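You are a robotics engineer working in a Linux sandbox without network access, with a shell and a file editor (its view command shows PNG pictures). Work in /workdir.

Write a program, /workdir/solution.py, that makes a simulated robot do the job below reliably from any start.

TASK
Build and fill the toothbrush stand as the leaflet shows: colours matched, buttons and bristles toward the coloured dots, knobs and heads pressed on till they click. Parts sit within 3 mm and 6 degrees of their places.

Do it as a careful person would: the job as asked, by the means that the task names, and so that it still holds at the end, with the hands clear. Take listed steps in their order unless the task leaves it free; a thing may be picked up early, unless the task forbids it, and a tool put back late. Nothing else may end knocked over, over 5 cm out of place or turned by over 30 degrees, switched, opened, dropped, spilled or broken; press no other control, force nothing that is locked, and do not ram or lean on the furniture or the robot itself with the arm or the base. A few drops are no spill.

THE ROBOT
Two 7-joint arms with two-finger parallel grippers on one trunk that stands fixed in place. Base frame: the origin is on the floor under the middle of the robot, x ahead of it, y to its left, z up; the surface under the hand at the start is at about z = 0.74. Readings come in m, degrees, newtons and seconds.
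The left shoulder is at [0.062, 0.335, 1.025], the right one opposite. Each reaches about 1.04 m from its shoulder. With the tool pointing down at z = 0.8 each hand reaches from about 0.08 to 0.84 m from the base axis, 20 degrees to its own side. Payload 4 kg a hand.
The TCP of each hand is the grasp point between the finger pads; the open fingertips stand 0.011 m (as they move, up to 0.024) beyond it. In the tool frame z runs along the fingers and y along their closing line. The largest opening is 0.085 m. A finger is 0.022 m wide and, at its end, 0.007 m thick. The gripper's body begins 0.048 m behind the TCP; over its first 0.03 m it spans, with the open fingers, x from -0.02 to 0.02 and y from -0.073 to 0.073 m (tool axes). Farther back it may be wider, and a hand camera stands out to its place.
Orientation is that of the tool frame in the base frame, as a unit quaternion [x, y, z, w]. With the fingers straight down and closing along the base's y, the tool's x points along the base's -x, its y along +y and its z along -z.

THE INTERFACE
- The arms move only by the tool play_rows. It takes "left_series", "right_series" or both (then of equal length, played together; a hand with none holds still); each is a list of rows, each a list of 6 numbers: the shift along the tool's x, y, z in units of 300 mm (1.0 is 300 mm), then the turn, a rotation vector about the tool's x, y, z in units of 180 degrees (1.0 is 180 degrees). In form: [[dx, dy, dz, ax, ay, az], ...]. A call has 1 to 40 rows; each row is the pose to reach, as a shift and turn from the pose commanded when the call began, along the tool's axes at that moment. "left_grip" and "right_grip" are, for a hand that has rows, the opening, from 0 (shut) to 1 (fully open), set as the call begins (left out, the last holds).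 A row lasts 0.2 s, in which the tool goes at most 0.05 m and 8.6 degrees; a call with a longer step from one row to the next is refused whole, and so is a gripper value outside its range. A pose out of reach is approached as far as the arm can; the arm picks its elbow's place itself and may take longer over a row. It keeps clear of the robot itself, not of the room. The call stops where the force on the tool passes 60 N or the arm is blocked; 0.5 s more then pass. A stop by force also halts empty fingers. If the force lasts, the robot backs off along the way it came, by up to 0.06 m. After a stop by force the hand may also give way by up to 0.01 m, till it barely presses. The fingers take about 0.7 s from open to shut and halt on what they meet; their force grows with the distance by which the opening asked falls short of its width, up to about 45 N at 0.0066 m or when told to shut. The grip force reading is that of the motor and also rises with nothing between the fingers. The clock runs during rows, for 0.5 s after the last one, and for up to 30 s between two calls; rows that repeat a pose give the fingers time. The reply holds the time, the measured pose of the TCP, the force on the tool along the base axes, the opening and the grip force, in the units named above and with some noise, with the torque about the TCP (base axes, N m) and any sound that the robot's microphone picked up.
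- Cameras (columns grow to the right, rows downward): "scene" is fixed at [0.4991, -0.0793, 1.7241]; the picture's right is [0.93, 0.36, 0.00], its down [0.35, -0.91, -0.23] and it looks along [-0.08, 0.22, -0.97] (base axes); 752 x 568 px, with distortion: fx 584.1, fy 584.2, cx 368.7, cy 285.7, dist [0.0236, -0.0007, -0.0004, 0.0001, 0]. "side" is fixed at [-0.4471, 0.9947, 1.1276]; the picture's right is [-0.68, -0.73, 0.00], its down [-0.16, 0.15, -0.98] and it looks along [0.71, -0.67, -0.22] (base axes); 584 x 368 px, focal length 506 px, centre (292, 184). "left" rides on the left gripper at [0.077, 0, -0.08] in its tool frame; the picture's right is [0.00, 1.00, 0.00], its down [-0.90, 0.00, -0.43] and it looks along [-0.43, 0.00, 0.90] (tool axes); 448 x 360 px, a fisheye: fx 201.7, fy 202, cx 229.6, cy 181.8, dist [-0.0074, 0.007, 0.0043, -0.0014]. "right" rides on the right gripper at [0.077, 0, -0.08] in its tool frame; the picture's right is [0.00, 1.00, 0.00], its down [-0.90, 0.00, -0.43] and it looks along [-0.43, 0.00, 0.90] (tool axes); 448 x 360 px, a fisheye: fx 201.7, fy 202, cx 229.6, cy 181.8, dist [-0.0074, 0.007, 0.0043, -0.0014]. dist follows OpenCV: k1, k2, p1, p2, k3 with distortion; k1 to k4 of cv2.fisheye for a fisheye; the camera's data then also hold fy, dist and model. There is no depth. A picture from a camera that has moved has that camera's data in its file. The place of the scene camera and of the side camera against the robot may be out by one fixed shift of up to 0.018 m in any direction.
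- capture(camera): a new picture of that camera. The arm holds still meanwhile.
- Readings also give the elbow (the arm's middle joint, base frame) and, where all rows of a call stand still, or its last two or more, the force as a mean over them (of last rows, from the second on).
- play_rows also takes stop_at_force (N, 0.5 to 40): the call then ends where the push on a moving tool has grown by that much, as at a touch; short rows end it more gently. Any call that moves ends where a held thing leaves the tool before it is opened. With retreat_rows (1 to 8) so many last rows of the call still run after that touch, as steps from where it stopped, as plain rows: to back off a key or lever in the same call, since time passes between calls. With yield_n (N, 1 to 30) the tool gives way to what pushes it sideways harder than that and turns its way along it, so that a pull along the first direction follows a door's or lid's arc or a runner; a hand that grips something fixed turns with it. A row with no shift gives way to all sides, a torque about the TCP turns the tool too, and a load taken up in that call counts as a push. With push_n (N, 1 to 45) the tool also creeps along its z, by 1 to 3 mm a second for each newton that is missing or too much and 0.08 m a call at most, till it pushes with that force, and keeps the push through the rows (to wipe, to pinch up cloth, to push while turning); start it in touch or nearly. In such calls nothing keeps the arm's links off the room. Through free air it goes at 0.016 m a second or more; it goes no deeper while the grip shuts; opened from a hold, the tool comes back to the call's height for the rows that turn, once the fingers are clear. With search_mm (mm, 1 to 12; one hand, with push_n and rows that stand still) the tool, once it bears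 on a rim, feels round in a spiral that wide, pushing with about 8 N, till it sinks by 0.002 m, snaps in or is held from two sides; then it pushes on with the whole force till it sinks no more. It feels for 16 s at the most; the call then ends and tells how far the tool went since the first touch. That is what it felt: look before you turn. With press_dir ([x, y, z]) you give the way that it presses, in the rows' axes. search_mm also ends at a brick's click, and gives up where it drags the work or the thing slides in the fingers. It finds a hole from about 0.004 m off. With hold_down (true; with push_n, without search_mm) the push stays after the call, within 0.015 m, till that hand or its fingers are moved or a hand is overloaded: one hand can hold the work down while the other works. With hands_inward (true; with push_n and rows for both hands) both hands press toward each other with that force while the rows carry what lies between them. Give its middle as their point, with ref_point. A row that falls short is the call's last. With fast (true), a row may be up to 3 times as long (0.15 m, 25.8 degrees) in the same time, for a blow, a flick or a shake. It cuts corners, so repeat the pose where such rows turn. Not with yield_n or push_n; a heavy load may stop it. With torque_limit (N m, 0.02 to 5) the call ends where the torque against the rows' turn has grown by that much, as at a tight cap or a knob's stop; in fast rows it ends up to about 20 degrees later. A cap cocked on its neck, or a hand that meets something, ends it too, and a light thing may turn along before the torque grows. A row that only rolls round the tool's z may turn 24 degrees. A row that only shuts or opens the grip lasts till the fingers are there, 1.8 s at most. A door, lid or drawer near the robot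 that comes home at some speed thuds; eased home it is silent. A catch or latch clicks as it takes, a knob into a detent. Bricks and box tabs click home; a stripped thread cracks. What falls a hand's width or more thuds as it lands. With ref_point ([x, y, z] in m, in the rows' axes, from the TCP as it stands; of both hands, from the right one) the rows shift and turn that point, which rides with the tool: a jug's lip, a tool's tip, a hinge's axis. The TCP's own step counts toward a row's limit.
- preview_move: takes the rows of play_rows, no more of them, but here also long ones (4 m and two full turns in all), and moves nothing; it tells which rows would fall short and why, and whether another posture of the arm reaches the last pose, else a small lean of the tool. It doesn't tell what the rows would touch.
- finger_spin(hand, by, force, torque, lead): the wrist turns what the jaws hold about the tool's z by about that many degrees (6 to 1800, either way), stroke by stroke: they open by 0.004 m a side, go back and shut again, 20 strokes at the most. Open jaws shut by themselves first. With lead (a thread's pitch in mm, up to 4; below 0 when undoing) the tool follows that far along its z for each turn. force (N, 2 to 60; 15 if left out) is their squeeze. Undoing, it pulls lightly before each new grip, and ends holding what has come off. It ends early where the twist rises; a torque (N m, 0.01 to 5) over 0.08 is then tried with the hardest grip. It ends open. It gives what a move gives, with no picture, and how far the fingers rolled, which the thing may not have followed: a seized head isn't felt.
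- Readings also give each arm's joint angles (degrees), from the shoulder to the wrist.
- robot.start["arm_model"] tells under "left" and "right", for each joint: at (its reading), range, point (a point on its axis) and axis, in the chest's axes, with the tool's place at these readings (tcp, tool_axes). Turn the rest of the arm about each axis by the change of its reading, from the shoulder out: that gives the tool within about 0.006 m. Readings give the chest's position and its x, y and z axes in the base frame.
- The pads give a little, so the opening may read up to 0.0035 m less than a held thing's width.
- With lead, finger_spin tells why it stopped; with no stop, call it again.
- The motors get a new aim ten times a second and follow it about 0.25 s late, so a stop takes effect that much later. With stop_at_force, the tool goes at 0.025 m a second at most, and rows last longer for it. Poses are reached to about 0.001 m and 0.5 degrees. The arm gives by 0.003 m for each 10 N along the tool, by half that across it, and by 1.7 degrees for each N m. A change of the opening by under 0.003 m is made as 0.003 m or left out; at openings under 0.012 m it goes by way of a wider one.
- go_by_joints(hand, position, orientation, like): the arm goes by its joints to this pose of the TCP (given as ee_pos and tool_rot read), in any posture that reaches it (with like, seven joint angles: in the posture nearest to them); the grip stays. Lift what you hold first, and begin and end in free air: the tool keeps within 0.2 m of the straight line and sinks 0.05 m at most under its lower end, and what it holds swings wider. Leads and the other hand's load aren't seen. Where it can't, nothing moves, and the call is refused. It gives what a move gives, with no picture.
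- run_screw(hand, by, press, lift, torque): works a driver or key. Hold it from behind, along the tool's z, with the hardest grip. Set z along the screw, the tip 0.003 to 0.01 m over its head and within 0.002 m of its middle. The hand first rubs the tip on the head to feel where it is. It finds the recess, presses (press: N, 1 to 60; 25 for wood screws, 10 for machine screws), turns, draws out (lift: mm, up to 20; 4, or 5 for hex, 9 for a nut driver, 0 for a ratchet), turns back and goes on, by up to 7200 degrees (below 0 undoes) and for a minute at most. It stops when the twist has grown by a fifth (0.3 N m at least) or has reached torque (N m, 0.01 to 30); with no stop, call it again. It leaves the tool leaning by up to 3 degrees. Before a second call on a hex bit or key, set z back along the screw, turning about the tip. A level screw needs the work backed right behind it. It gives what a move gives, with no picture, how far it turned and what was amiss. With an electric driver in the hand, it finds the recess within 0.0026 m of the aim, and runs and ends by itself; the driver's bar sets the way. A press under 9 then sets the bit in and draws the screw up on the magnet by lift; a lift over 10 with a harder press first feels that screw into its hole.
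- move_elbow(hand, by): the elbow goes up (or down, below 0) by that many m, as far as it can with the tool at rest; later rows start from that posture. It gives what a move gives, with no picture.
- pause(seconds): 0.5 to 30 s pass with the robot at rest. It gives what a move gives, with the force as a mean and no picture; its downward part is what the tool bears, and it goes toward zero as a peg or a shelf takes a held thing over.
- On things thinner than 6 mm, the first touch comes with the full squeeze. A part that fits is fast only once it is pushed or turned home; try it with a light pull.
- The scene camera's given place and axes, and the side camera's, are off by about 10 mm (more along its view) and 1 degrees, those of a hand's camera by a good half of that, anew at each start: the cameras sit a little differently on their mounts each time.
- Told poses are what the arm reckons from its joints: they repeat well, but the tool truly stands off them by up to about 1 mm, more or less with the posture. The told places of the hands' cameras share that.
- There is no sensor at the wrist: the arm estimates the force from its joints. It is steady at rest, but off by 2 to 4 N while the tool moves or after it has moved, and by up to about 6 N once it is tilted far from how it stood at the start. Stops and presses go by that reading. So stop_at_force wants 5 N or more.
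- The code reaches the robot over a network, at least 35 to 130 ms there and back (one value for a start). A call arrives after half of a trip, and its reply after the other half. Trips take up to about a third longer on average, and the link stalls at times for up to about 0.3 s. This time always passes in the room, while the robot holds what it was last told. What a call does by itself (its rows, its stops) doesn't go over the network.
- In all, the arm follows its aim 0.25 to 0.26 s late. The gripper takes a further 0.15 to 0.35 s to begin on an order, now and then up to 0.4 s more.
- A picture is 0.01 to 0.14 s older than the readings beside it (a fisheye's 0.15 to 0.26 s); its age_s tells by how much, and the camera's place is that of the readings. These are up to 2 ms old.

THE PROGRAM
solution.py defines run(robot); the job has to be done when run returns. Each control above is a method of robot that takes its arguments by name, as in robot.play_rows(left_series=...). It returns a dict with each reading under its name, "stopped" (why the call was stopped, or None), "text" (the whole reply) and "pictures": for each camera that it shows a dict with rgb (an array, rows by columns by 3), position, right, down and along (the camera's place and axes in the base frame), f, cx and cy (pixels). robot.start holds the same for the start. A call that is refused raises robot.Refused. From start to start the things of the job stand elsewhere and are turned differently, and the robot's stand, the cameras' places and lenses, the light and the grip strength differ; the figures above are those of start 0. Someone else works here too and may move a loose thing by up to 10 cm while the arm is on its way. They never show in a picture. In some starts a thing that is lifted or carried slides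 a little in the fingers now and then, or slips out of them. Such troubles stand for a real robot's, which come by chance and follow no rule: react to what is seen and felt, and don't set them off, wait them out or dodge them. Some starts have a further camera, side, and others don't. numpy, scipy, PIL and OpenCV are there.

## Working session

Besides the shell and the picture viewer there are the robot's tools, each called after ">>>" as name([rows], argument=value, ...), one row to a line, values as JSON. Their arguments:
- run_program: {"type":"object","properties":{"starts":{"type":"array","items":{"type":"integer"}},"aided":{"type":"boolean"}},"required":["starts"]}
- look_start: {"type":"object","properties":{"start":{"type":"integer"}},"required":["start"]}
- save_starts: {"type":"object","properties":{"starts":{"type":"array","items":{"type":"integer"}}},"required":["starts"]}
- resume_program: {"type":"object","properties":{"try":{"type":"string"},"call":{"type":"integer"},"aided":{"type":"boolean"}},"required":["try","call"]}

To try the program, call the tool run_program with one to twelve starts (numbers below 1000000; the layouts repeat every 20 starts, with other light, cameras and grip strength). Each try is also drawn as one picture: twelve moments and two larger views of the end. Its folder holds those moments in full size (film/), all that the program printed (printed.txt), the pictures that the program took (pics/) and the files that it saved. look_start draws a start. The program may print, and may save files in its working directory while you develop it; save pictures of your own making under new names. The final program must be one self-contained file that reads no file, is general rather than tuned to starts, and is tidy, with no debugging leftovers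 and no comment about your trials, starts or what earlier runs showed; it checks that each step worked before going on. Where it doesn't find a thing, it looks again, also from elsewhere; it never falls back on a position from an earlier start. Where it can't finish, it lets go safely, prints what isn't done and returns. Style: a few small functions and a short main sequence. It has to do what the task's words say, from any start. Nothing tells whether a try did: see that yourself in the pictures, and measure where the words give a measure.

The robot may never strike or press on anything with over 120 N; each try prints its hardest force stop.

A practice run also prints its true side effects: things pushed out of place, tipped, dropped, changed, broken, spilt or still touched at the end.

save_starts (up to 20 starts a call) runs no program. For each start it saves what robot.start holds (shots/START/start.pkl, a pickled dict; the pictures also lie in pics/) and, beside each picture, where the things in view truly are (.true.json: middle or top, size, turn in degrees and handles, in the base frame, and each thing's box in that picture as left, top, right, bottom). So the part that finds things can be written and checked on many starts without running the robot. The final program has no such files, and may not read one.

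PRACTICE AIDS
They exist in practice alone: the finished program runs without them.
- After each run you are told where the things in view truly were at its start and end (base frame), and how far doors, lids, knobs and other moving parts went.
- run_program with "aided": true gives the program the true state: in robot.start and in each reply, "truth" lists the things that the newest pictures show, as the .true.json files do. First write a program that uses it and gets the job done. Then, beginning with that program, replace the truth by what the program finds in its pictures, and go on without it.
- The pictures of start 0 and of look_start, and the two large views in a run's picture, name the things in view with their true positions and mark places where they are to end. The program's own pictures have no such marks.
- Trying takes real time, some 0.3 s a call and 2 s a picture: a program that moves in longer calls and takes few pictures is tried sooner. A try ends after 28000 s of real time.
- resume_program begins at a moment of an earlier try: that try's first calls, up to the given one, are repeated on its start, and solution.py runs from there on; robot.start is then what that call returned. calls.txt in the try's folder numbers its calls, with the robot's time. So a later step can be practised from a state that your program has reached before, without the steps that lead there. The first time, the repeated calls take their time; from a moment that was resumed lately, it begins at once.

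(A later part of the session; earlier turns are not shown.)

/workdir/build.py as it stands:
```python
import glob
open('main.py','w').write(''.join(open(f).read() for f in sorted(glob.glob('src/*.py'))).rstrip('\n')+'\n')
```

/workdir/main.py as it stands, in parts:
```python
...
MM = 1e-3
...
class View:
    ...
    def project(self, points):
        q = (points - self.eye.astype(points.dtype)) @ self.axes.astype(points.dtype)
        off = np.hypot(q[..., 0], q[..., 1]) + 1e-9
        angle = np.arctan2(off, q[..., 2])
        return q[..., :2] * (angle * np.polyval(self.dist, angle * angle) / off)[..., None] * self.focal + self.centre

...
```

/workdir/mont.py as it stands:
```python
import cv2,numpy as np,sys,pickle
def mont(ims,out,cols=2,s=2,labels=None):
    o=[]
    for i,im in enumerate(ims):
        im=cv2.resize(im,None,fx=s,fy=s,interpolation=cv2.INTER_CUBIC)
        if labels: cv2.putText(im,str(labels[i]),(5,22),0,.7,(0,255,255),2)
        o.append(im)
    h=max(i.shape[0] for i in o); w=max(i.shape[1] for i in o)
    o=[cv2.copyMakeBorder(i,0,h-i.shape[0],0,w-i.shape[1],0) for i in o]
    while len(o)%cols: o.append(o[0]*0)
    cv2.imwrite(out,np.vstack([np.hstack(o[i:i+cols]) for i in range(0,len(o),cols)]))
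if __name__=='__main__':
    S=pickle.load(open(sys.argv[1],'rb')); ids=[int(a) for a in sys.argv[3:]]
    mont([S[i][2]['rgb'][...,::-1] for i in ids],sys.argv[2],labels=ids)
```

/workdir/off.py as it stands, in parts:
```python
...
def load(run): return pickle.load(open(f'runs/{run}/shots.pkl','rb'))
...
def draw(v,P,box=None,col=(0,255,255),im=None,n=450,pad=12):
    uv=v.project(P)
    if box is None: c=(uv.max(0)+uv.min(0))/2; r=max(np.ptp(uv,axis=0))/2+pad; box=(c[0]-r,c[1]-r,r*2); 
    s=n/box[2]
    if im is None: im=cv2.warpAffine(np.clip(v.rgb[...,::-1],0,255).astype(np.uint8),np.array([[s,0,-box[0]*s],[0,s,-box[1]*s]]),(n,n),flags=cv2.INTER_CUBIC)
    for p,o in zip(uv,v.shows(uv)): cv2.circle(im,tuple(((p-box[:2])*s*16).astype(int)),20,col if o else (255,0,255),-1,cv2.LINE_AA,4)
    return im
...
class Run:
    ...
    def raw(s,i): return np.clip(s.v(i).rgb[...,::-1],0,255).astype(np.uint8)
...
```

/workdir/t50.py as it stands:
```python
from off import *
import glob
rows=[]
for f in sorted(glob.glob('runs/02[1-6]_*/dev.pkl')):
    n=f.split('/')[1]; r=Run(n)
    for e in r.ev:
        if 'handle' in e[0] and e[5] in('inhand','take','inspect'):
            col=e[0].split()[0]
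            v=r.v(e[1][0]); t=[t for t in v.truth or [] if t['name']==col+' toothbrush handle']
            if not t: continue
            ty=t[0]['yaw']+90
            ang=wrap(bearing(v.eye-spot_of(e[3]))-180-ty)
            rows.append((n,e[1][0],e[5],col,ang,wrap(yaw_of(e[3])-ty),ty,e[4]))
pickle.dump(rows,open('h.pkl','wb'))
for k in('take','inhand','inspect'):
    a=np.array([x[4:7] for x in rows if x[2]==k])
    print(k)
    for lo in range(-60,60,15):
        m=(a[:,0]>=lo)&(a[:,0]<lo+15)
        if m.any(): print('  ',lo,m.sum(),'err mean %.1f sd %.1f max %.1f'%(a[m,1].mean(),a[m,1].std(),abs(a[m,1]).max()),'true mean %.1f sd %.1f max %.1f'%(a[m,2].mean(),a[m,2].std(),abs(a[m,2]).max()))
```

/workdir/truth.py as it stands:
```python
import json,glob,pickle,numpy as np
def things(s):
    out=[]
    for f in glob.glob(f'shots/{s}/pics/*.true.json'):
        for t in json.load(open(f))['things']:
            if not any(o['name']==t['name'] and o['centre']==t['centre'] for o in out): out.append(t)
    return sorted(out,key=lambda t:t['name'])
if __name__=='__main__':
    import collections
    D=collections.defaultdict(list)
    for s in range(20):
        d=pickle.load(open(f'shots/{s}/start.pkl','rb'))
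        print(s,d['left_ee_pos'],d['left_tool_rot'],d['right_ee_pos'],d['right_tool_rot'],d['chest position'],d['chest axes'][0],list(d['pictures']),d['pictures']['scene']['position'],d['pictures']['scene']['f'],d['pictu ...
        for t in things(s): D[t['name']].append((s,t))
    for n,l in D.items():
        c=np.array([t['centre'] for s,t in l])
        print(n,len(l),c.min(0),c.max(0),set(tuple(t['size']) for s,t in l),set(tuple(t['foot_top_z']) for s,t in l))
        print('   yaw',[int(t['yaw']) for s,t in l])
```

>>> run_program(starts=[28,30,32,34], aided=true)

```text
start 28: the program ran to its end; ended at 559 s after 321 calls; force stops 0; side effects: none; picture: runs/027_start28/film.png
truly, at the start (base frame, m): square post middle [0.405, -0.209, 0.796], turned -90.0 degrees; square post middle [0.405, -0.271, 0.796], turned -90.0 degrees; brush rail middle [0.234, -0.106, 0.745], turned 94.0 degrees; blue drip cup middle [0.387, 0.353, 0.751], turned 21.0 degrees; blue toothbrush handle middle [0.5, 0.263, 0.824], turned -78.0 degrees; green drip cup middle [0.313, 0.269, 0.751], turned 137.0 degrees; green toothbrush handle middle [0.5, 0.379, 0.824], turned -115.0 degrees; red drip cup middle [0.236, 0.302, 0.751], turned -128.0 degrees; red toothbrush handle middle [0.5, 0.205, 0.824], turned -60.0 degrees; purple drip cup middle [0.429, 0.438, 0.751], turned 135.0 degrees; purple toothbrush handle middle [0.5, 0.321, 0.824], turned -98.0 degrees; rinsing beaker middle [0.277, 0.177, 0.776], turned 154.0 degrees; mint toothpaste middle [0.31, -0.176, 0.795], turned -106.0 degrees; sand timer middle [0.493, -0.415, 0.78], turned -7.0 degrees; post knob middle [0.663, -0.267, 0.75], turned 35.0 degrees; post knob middle [0.339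, -0.349, 0.75], turned 94.0 degrees
truly, at the end (base frame, m): square post middle [0.454, 0.128, 0.8], turned 180.0 degrees; square post middle [0.454, -0.128, 0.8], turned 90.0 degrees; brush rail middle [0.454, 0.0, 0.835], turned 90.0 degrees; blue drip cup middle [0.454, 0.077, 0.759], turned 21.0 degrees; blue toothbrush handle middle [0.5, 0.263, 0.824], turned -78.0 degrees; green drip cup middle [0.454, 0.026, 0.759], turned -163.0 degrees; green toothbrush handle middle [0.5, 0.379, 0.824], turned -115.0 degrees; red drip cup middle [0.454, -0.025, 0.759], turned -112.0 degrees; red toothbrush handle middle [0.5, 0.205, 0.824], turned -60.0 degrees; purple drip cup middle [0.453, -0.077, 0.759], turned 105.0 degrees; purple toothbrush handle middle [0.5, 0.321, 0.824], turned -98.0 degrees; rinsing beaker middle [0.277, 0.177, 0.776], turned 154.0 degrees; mint toothpaste middle [0.312, 0.439, 0.795], turned -89.0 degrees; sand timer middle [0.493, -0.415, 0.78], turned -7.0 degrees; post knob middle [0.319, -0.441, 0.75], turned 35.0 degrees; post knob middle [0.45, -0.198, 0.75], turned 90.0 degrees
knob: DROP
knob: it is not between the fingers
knob: there is no way to make room for the hands
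Stopped: the knob does not get to its place. Not done: knob, knob, red handle, green handle, blue handle, purple handle, red head, green head, blue head, purple head, beaker, timer, tube
cpu 33 clock 559 placed 7 knob@244:DROP; found[ 451 -198  746]; knob@261:no hand can take it to its place; tube@277:slid; tube@280:setdown; knob@290:it is not between the fingers; knob@295:no hand can take it to its place; knob@319:setdown; knob@319:no hand can take it to its place; knob@319:there is no way to make room for the hands; knob@320:the knob does not get to its place

start 30: the program ran to its end; ended at 1172 s after 821 calls; force stops 0; side effects: none; picture: runs/027_start30/film.png
truly, at the start (base frame, m): square post middle [0.455, -0.209, 0.796], turned -90.0 degrees; square post middle [0.455, -0.271, 0.796], turned -90.0 degrees; brush rail middle [0.315, 0.093, 0.745], turned -92.0 degrees; blue drip cup middle [0.646, 0.345, 0.751], turned 151.0 degrees; blue toothbrush handle middle [0.55, 0.263, 0.824], turned -78.0 degrees; green drip cup middle [0.387, 0.206, 0.751], turned 157.0 degrees; green toothbrush handle middle [0.55, 0.379, 0.824], turned -115.0 degrees; red drip cup middle [0.62, 0.002, 0.751], turned 103.0 degrees; red toothbrush handle middle [0.55, 0.205, 0.824], turned -60.0 degrees; purple drip cup middle [0.582, -0.129, 0.751], turned 101.0 degrees; purple toothbrush handle middle [0.55, 0.321, 0.824], turned -98.0 degrees; rinsing beaker middle [0.304, 0.383, 0.776], turned -4.0 degrees; mint toothpaste middle [0.636, -0.233, 0.795], turned -39.0 degrees; sand timer middle [0.491, -0.467, 0.78], turned 11.0 degrees; post knob middle [0.366, -0.392, 0.75], turned -13.0 degrees; post knob middle [0.378, -0.309, 0.75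], turned -11.0 degrees
truly, at the end (base frame, m): square post middle [0.504, 0.128, 0.8], turned -91.0 degrees; square post middle [0.504, -0.128, 0.8], turned -89.0 degrees; brush rail middle [0.503, 0.0, 0.835], turned -90.0 degrees; blue drip cup middle [0.503, 0.078, 0.759], turned -164.0 degrees; blue toothbrush handle middle [0.669, 0.048, 0.753], turned -177.0 degrees; green drip cup middle [0.504, 0.026, 0.759], turned 112.0 degrees; green toothbrush handle middle [0.503, 0.025, 0.831], turned -93.0 degrees; red drip cup middle [0.503, -0.026, 0.759], turned 103.0 degrees; red toothbrush handle middle [0.503, -0.026, 0.831], turned -85.0 degrees; purple drip cup middle [0.503, -0.078, 0.759], turned 146.0 degrees; purple toothbrush handle middle [0.55, 0.321, 0.824], turned -98.0 degrees; rinsing beaker middle [0.304, 0.383, 0.776], turned -4.0 degrees; mint toothpaste middle [0.636, -0.233, 0.795], turned -39.0 degrees; sand timer middle [0.491, -0.467, 0.78], turned 11.0 degrees; post knob middle [0.504, -0.128, 0.851], turned -13.0 degrees; post knob middle [0.504, 0.128, 0.851], turned -12.0 degrees
blue handle: DROP
blue handle: it is not found
blue handle: it is not found
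blue handle: it is not found
blue handle: it is not found
Stopped: the blue handle does not get to its place. Not done: blue handle, purple handle, red head, green head, blue head, purple head, beaker, timer, tube
cpu 50 clock 1172 placed 11 post@190:3pecks; blue handle@374:DROP; foundNone; foundNone; foundNone; foundNone; foundNone; blue handle@447:it is not found; foundNone; foundNone; found[655  -9 740]; found[670  22 738]; foundNone; foundNone; found[657  -9 738]; found[670  24 739]; foundNone; foundNone; foundNone; foundNone; blue handle@630:it is not found; foundNone; foundNone; foundNone; foundNone; blue handle@691:it is not found; foundNone; foundNone; found[656  -7 737]; found[670  23 741]; foundNone; foundNone; foundNone; foundNone; blue handle@819:it is not found; blue handle@820:the blue handle does not get to its place

start 32: the program ran to its end; ended at 1155 s after 758 calls; force stops 0; side effects: none; picture: runs/027_start32/film.png
truly, at the start (base frame, m): square post middle [0.455, -0.209, 0.796], turned -90.0 degrees; square post middle [0.455, -0.271, 0.796], turned -90.0 degrees; brush rail middle [0.284, -0.04, 0.745], turned 95.0 degrees; blue drip cup middle [0.632, 0.13, 0.751], turned -101.0 degrees; blue toothbrush handle middle [0.55, 0.263, 0.824], turned -78.0 degrees; green drip cup middle [0.77, 0.36, 0.751], turned -162.0 degrees; green toothbrush handle middle [0.55, 0.379, 0.824], turned -115.0 degrees; red drip cup middle [0.344, 0.217, 0.751], turned 16.0 degrees; red toothbrush handle middle [0.55, 0.205, 0.824], turned -60.0 degrees; purple drip cup middle [0.604, 0.046, 0.751], turned 26.0 degrees; purple toothbrush handle middle [0.55, 0.321, 0.824], turned -98.0 degrees; rinsing beaker middle [0.467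, 0.338, 0.776], turned 48.0 degrees; mint toothpaste middle [0.609, -0.209, 0.795], turned 93.0 degrees; sand timer middle [0.376, -0.184, 0.78], turned -2.0 degrees; post knob middle [0.415, -0.412, 0.75], turned 26.0 degrees; post knob middle [0.351, -0.258, 0.75], turned -16.0 degrees
truly, at the end (base frame, m): square post middle [0.503, 0.128, 0.8], turned 180.0 degrees; square post middle [0.504, -0.128, 0.8], turned 0.0 degrees; brush rail middle [0.503, 0.0, 0.835], turned 90.0 degrees; blue drip cup middle [0.504, 0.078, 0.759], turned -101.0 degrees; blue toothbrush handle middle [0.504, 0.077, 0.831], turned -88.0 degrees; green drip cup middle [0.503, 0.026, 0.759], turned 123.0 degrees; green toothbrush handle middle [0.503, 0.026, 0.831], turned -88.0 degrees; red drip cup middle [0.503, -0.026, 0.759], turned 16.0 degrees; red toothbrush handle middle [0.502, -0.026, 0.831], turned -86.0 degrees; purple drip cup middle [0.503, -0.078, 0.759], turned 26.0 degrees; purple toothbrush handle middle [0.621, 0.077, 0.753], turned 94.0 degrees; rinsing beaker middle [0.467, 0.338, 0.776], turned 48.0 degrees; mint toothpaste middle [0.609, -0.209, 0.795], turned 93.0 degrees; sand timer middle [0.376, -0.184, 0.78], turned -2.0 degrees; post knob middle [0.504, -0.128, 0.851], turned 26.0 degrees; post knob middle [0.503, 0.128, 0.851], turned -16.0 degrees
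post: DROP
blue handle: DROP
purple handle: DROP
purple handle: it is not found
purple handle: it is not found
purple handle: it is not found
purple handle: it is not found
Stopped: the purple handle does not get to its place. Not done: purple handle, red head, green head, blue head, purple head, beaker, timer, tube
cpu 47 clock 1154 placed 12 post@188:3pecks; post@206:DROP; found[ 489 -170  739]; blue handle@454:DROP; found[535 217 766]; purple handle@499:DROP; foundNone; foundNone; foundNone; foundNone; foundNone; purple handle@573:it is not found; foundNone; foundNone; foundNone; foundNone; purple handle@634:it is not found; foundNone; foundNone; foundNone; foundNone; purple handle@695:it is not found; foundNone; foundNone; foundNone; foundNone; purple handle@756:it is not found; purple handle@757:the purple handle does not get to its place

start 34: the program ran to its end; ended at 1747 s after 1079 calls; force stops 0; side effects: none; picture: runs/027_start34/film.png
truly, at the start (base frame, m): square post middle [0.455, -0.209, 0.796], turned -90.0 degrees; square post middle [0.455, -0.271, 0.796], turned -90.0 degrees; brush rail middle [0.292, 0.039, 0.745], turned 99.0 degrees; blue drip cup middle [0.393, 0.245, 0.751], turned 25.0 degrees; blue toothbrush handle middle [0.55, 0.263, 0.824], turned -78.0 degrees; green drip cup middle [0.734, 0.311, 0.751], turned 99.0 degrees; green toothbrush handle middle [0.55, 0.379, 0.824], turned -115.0 degrees; red drip cup middle [0.287, 0.305, 0.751], turned 24.0 degrees; red toothbrush handle middle [0.55, 0.205, 0.824], turned -60.0 degrees; purple drip cup middle [0.584, 0.075, 0.751], turned -116.0 degrees; purple toothbrush handle middle [0.55, 0.321, 0.824], turned -98.0 degrees; rinsing beaker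 middle [0.419, 0.387, 0.776], turned 99.0 degrees; mint toothpaste middle [0.639, -0.217, 0.795], turned -169.0 degrees; sand timer middle [0.286, -0.32, 0.78], turned -162.0 degrees; post knob middle [0.661, -0.35, 0.75], turned -104.0 degrees; post knob middle [0.473, -0.451, 0.75], turned -60.0 degrees
truly, at the end (base frame, m): square post middle [0.503, 0.128, 0.8], turned -180.0 degrees; square post middle [0.504, -0.128, 0.8], turned 90.0 degrees; brush rail middle [0.503, 0.0, 0.835], turned 90.0 degrees; blue drip cup middle [0.503, 0.077, 0.759], turned 23.0 degrees; blue toothbrush handle middle [0.503, 0.077, 0.831], turned -88.0 degrees; green drip cup middle [0.503, 0.026, 0.759], turned 43.0 degrees; green toothbrush handle middle [0.503, 0.025, 0.831], turned -87.0 degrees; red drip cup middle [0.503, -0.026, 0.759], turned 26.0 degrees; red toothbrush handle middle [0.503, -0.026, 0.831], turned -88.0 degrees; purple drip cup middle [0.503, -0.078, 0.759], turned -71.0 degrees; purple toothbrush handle middle [0.503, -0.078, 0.831], turned -90.0 degrees; rinsing beaker middle [0.355, 0.337, 0.766], turned 130.0 degrees; mint toothpaste middle [0.639, -0.217, 0.795], turned -169.0 degrees; sand timer middle [0.286, -0.32, 0.78], turned -162.0 degrees; post knob middle [0.503, 0.128, 0.851], turned -104.0 degrees; post knob middle [0.504, -0.128, 0.851], turned -75.0 degrees
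knob: DROP
beaker: it slipped out of the fingers
beaker: it is not found
beaker: it is not found
beaker: it is not found
beaker: it is not found
Stopped: the beaker does not get to its place. Not done: beaker, timer, tube
cpu 56 clock 1747 placed 17 knob@242:DROP; found[ 474 -418  739]; beaker@820:it slipped out of the fingers; foundNone; foundNone; foundNone; foundNone; foundNone; beaker@894:it is not found; foundNone; foundNone; foundNone; foundNone; beaker@955:it is not found; foundNone; foundNone; foundNone; foundNone; beaker@1016:it is not found; foundNone; foundNone; foundNone; foundNone; beaker@1077:it is not found; beaker@1078:the beaker does not get to its place
```

```bash
cd /workdir; sed -i 's/02\[1-6\]_/027_/' t50.py; python t50.py; python - <<'E'
import pickle
for x in pickle.load(open('h.pkl','rb')):
    if x[2]=='inspect': print(x[0][-2:],x[1],x[3],'ang %.0f err %.1f true %.0f sup %.2f'%x[4:])
E
./lg 027_start34 812 822; python - <<'E'
from off import *
ims=[];lab=[]
for n,c in (('027_start28',244),('027_start30',374),('027_start32',499),('027_start34',820)):
    r=Run(n); L=[l.split() for l in open(f'runs/{n}/log.txt') if ' view ' in l]; ids=[int(l[3]) for l in L if int(l[0])>c][:3]
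    ims+=[r.raw(i) for i in ids]; lab+=[f'{n[-2:]}:{i}' for i in ids]
mont(ims,'v/a.png',cols=3,s=1,labels=lab)
E
```

```text
take
   45 1 err mean -26.5 sd 0.0 max 26.5 true mean 30.0 sd 0.0 max 30.0
inhand
   45 1 err mean -26.4 sd 0.0 max 26.4 true mean 26.0 sd 0.0 max 26.0
inspect
   -30 4 err mean -7.2 sd 5.6 max 15.3 true mean 17.0 sd 5.8 max 27.0
   -15 13 err mean -0.9 sd 1.1 max 2.4 true mean 5.6 sd 3.9 max 14.0
   0 7 err mean 0.2 sd 0.9 max 1.6 true mean -8.7 sd 3.9 max 16.0
30 63 red ang -6 err -2.3 true 5 sup 0.71
30 70 green ang 2 err 0.4 true -3 sup 0.72
32 68 red ang -8 err -0.4 true 8 sup 0.81
32 72 red ang -11 err -2.0 true 12 sup 0.77
32 76 red ang -5 err -1.9 true 4 sup 0.71
32 80 green ang 11 err -0.4 true -10 sup 0.83
32 82 green ang 10 err -0.6 true -10 sup 0.79
32 84 green ang 12 err 0.6 true -10 sup 0.78
32 88 green ang -1 err 0.5 true 2 sup 0.75
32 97 blue ang -1 err 0.3 true 2 sup 0.73
34 69 red ang -30 err -15.3 true 27 sup 0.66
34 73 red ang -16 err -0.7 true 13 sup 0.78
34 77 red ang -8 err -1.0 true 8 sup 0.84
34 79 red ang -6 err 0.5 true 8 sup 0.85
34 83 red ang -2 err -1.8 true 2 sup 0.78
34 89 green ang 177 err 174.5 true 180 sup 0.68
34 98 green ang 3 err -1.1 true -6 sup 0.82
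34 102 green ang -4 err 0.2 true 4 sup 0.78
34 106 blue ang -17 err -3.5 true 14 sup 0.80
34 108 blue ang -19 err -9.5 true 14 sup 0.68
34 110 blue ang -14 err -2.3 true 14 sup 0.85
34 116 blue ang 13 err 1.6 true -16 sup 0.77
34 120 blue ang -3 err 0.2 true 3 sup 0.85
34 126 purple ang 3 err 1.1 true -6 sup 0.81
34 130 purple ang -1 err -2.4 true 1 sup 0.72
 812 1412 l play {'left_grip': 0.859} [417. 387.3 900.4] F [ 0.9 0.8 -1.2] w73.6 g0 q3467 [ 24. 124. 42. -85.] 
 814 1414 view 147 left
 814 1414 plan beaker left grip [315. -16.] turn 45
 816 1419 l play {'stop_at_force': 7} [416.4 388.2 818.1] F [ 0.9 -0.3 -0.4] w73.6 g0 q3467 [ 15. 129. 29. -66.] 
 816 1419 gap 0.1
 818 1420 view 148 left
 818 1420 fit take beaker.outline [148] sup 0.76 d [-0.2 0.7 -0.3] [ 0. 0. -0.2] -> [417.5 387.7 740. ] -0.2
 819 1422 l play {'left_grip': 0.0} [416.2 388.2 818.3] F [ 0.9 -0.5 0.3] w54.1 g42 q3467 [ 15. 129. 28. -65.] 
 820 1423 TROUBLE in put it slipped out of the fingers
 822 1426 l play {'left_grip': 1.0} [ 415.5 388. 1059.9] F [ 0.6 -1. -1.6] w84.9 g0 q3467 [ 27. 105. 68. -106.] 
```

View /workdir/v/a.png

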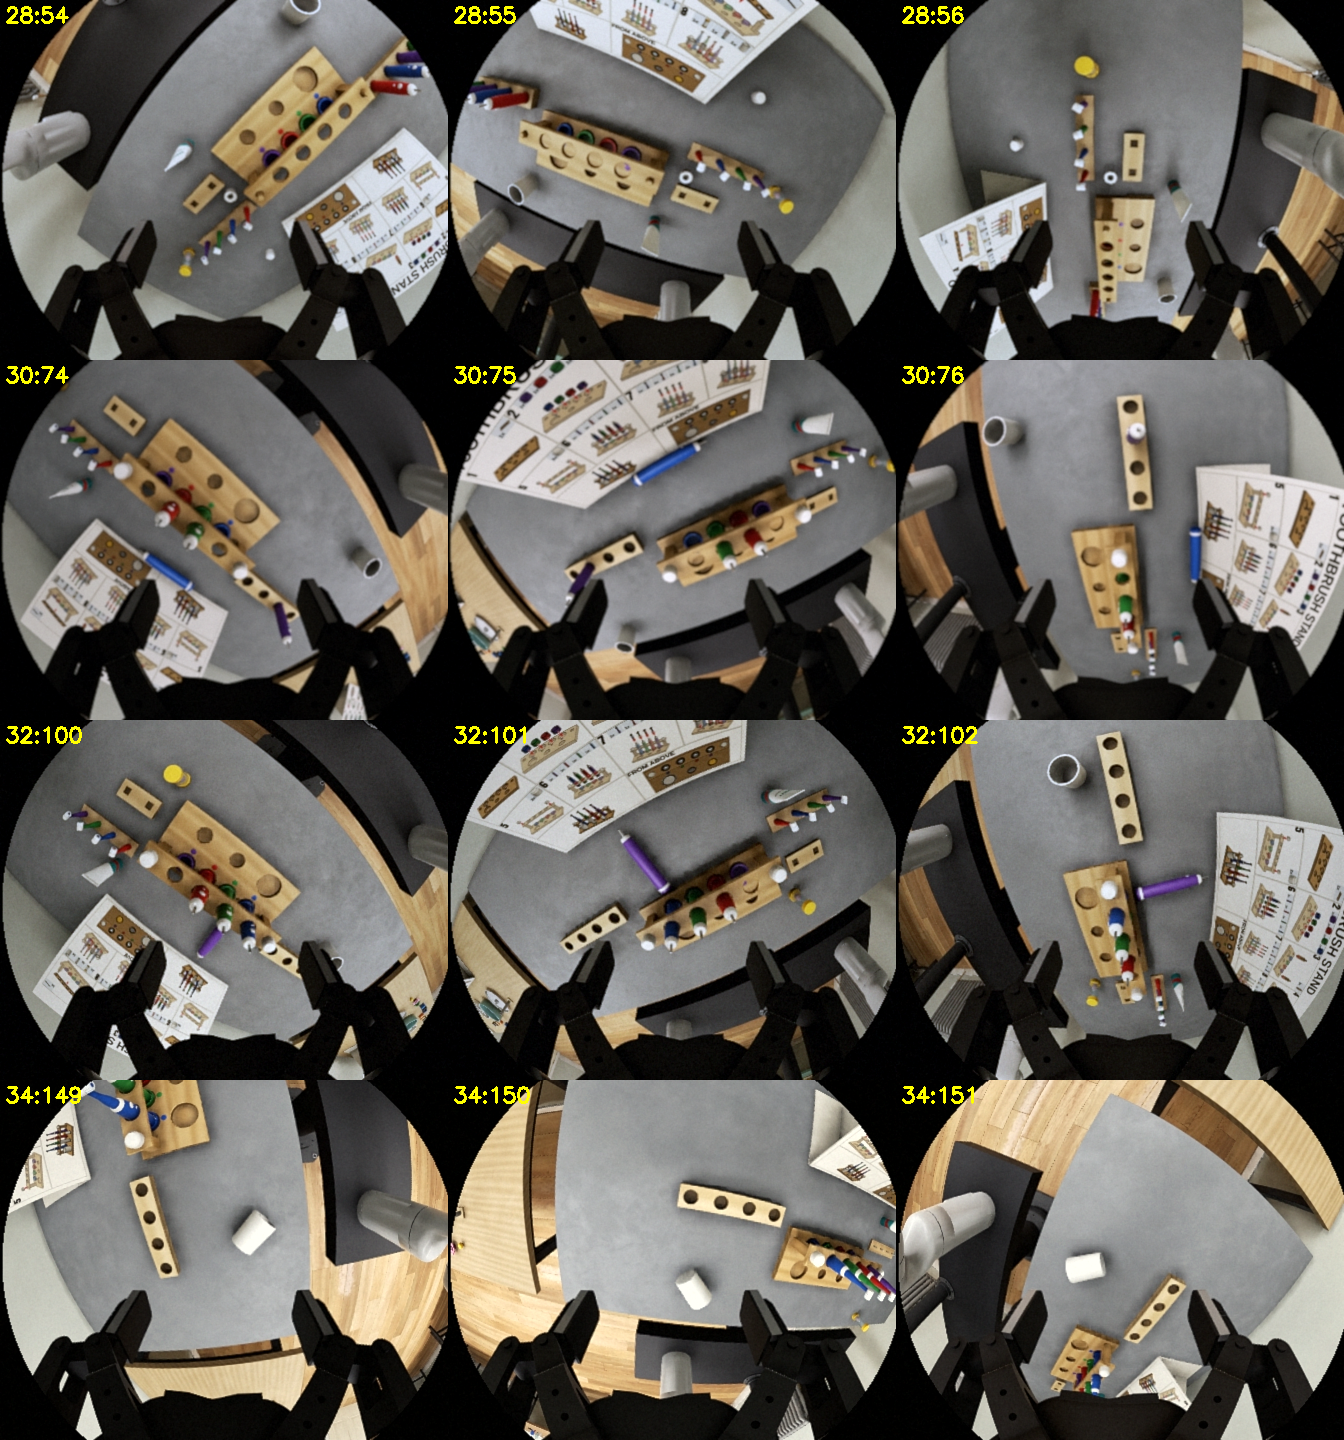

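```bash
cd /workdir; python - <<'E'
from off import *
ims=[];lab=[]
for n,c,p in (('027_start28',244,(450,-198,750)),('027_start30',374,(669,48,753)),('027_start32',499,(621,77,753)),('027_start34',820,(355,337,766)),('026_start27',616,(449,-86,755))):
    r=Run(n); L=[l.split() for l in open(f'runs/{n}/log.txt') if ' view ' in l]; ids=[int(l[3]) for l in L if int(l[0])>c][:3]
    for i in ids:
        v=r.v(i); u=v.project(np.array(p)*MM); ims.append(draw(v,np.array([p])*MM,box=(u[0]-55,u[1]-55,110),n=300)); lab.append(f'{n[-2:]}:{i}')
mont(ims,'v/a.png',cols=6,s=1,labels=lab)
E
```

```text
(no output)
```

View /workdir/v/a.png

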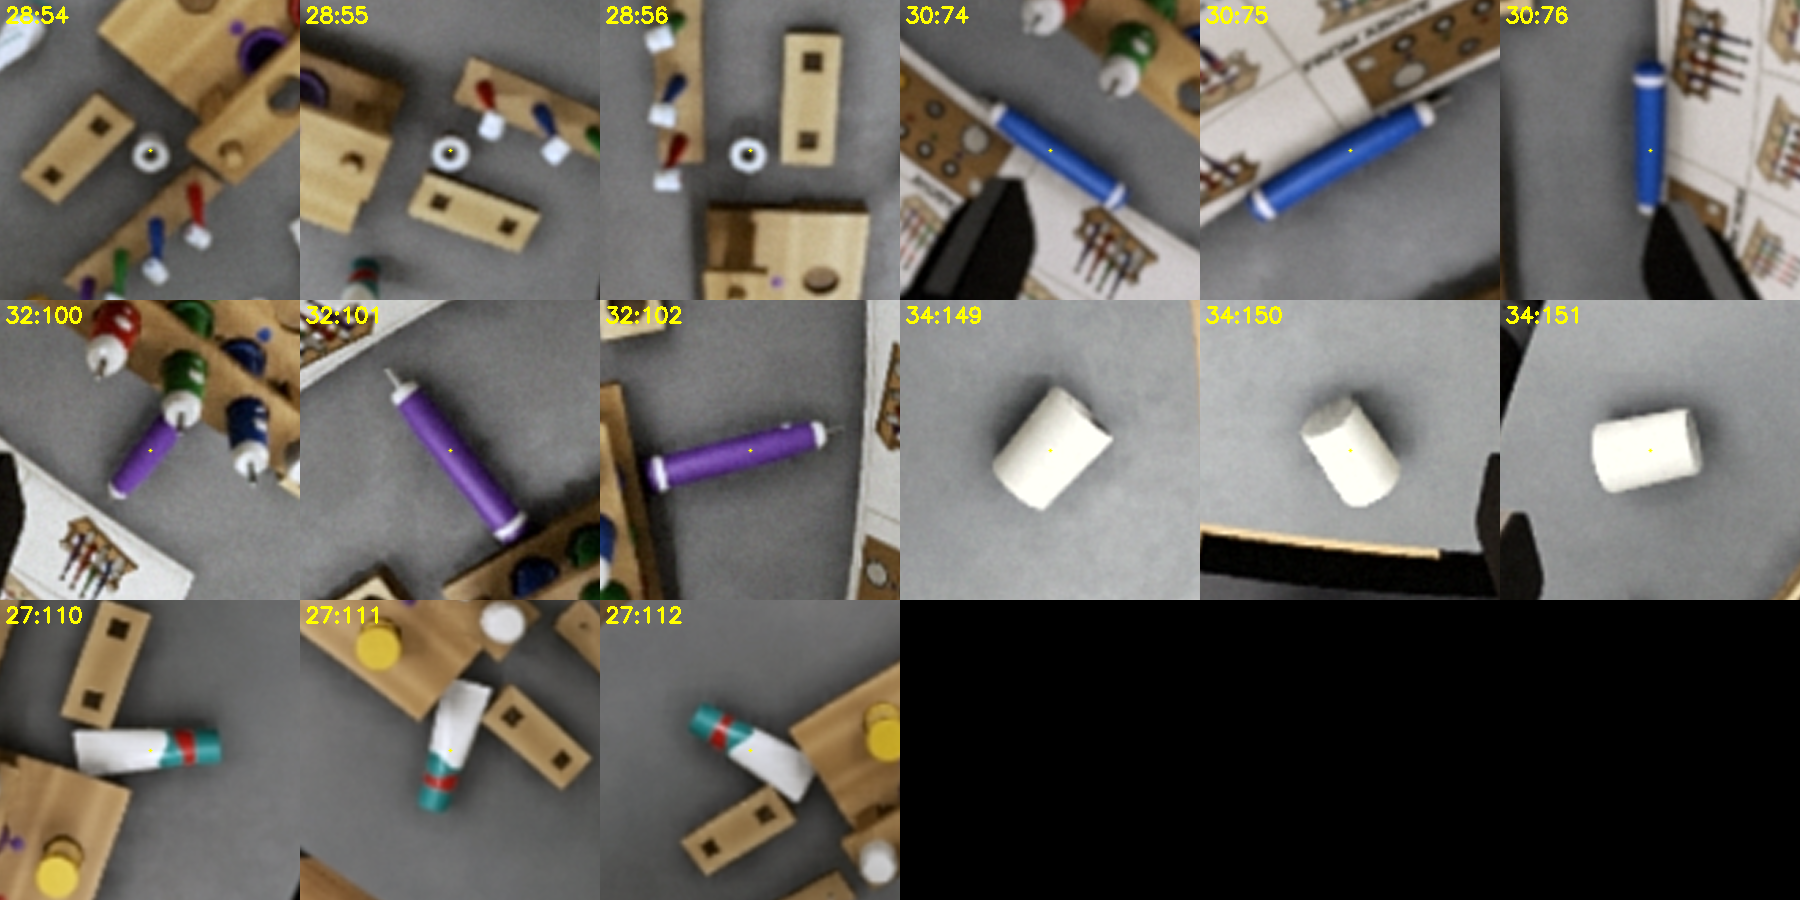

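```bash
cd /workdir; grep -n "rate(\|best_poses(\|contrast(" src/*.py | cut -c1-200; sed -n 1,62p src/c_base.py
```

```text
src/b_view.py:79:def contrast(view, probes, poses, round_=False):
src/b_view.py:98:def rate(views, probes, spots, yaw=None):
src/b_view.py:104:    score, seen = np.hstack([np.sum([contrast(view, probes, chunk, yaw is None) for view in views], 0) for chunk in chunks(poses)])
src/b_view.py:117:def best_poses(views, probes, spots, yaws=(None,), count=1):
src/b_view.py:121:    scores = np.array([rate(views, probes, spots, yaw) for yaw in yaws])
src/c_base.py:31:    scores = rate([view], disc_probes("wood", 9, 0, 0, 6) + disc_probes("wood", 18, 2, 0, 6), spots)
src/c_base.py:49:    scores = {colour: rate(views, disc_probes(colour, 2, 9, 0), dots) for colour in COLOURS}
src/c_base.py:50:    order = max(itertools.permutations(COLOURS), key=lambda order: sum(scores[c][k] for k, c in enumerate(order)))
src/c_base.py:54:def calibrate(views, base):
src/c_base.py:86:    pose, score = best_poses(views, probes, spots, range(-40, 41, 4))[0]
src/d_parts.py:68:        return contrast(view, self.probes(), poses, self.name != "rail")[0]
src/d_parts.py:119:        signs = [sum(contrast(view, button, turned[None])[0][0] - 0.2 for view in views
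src/d_parts.py:145:        spots, yaws = spots[rate(views, disc_probes("wood", 6, 45, 10), spots) > 0.15], range(-90, 90, 3)
src/d_parts.py:146:    guesses = best_poses(views, probes, spots, yaws, 4)
src/f_bench.py:75:            measured = calibrate(views, self.base)
# ------------------------------------------------------------------ the base and the leaflet
# The base's frame, in mm: origin in the middle of its top, x toward the back, y along it.

BASE_HEIGHT = 0.018
STATIONS = (-78, -26, 26, 78)
POST_SITES = (128, -128)
FRONT_X, DOT_X, BACK_X = -30.6, 8, 36
FRONT_POCKETS = {"beaker": (85, 26.25), "timer": (-80, 15.9), "tube": (0, 15.1)}
BASE_TOP = grid([0, 0, 0], (66, 148), 10) * MM
DOTS = np.array([[DOT_X, y, 0, 0, 0, 0] for y in STATIONS])
BASE_MARKS = np.vstack([ring(5.6, 0.9, (DOT_X, y), count=16) for y in STATIONS]
                       + [ring(radius, 0, (FRONT_X, y)) for y, radius in FRONT_POCKETS.values()]
                       + [rectangle(66.5, 149, 0, 10) + [0.6, 0, 0, 0, 0, 0]]
                       + [ring(19.9, 0, (BACK_X, y)) for y in STATIONS])


def row_pose(dots):
    """A pose in the middle of a row of dots, with its y along them and toward the left."""
    along = np.linalg.svd(dots - dots.mean(0))[2][0]
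    return upright(dots.mean(0), wrap(bearing(along) - 90, 180))


def dot_rows(view, middle, half, step):
    """What may be the row of four dots in the wood, as one picture shows it; the likeliest first."""
    def misfit(row):
        dots = spots[row]
        ideal = apply(row_pose(dots), np.outer(STATIONS, [0, MM, 0]))
        return norm(dots - ideal, axis=1).max() + 0.012 * (1 - scores[row].min())

    spots = grid([*middle[:2], TABLE + BASE_HEIGHT], half, step)
    scores = rate([view], disc_probes("wood", 9, 0, 0, 6) + disc_probes("wood", 18, 2, 0, 6), spots)
    holes = sorted(peaks(spots, scores, 14, 0.02), key=lambda k: spots[k, 1])
    rows = sorted(map(list, itertools.combinations(holes, 4)), key=misfit)
    return [spots[row] for row in rows[:4] if misfit(row) < 0.013]


def base_in(view, middle):
    """The base's rough pose, where a picture shows its dots and its edges round that spot; else None."""
    for dots in dot_rows(view, middle, (0.25, 0.35), 0.003):
        base = row_pose(dots) @ upright([-DOT_X * MM, 0, 0])
        if fit_pose([view], lambda eye: BASE_MARKS, base, (3, 3, 4, 0.5, 0.5, 2))[1] > 0.5:
            return base
    return None


def read_stations(views, base):
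    """Each colour's place along the base."""
    dots = apply(base, DOTS[:, :3] * MM)
    scores = {colour: rate(views, disc_probes(colour, 2, 9, 0), dots) for colour in COLOURS}
    order = max(itertools.permutations(COLOURS), key=lambda order: sum(scores[c][k] for k, c in enumerate(order)))
    return dict(zip(order, STATIONS))


def calibrate(views, base):
    """Solve the camera's mount and the base's pose from several pictures of the bare base; None if they disagree."""
    def model(view, x, outline):
        view.remount(x[:6])
        return posed(outline, upright(x[6:9], x[9]))

    def misses(x):
        return np.ravel([view.project(model(view, x, DOTS)[0]) - pixels for view, pixels in seen])
```

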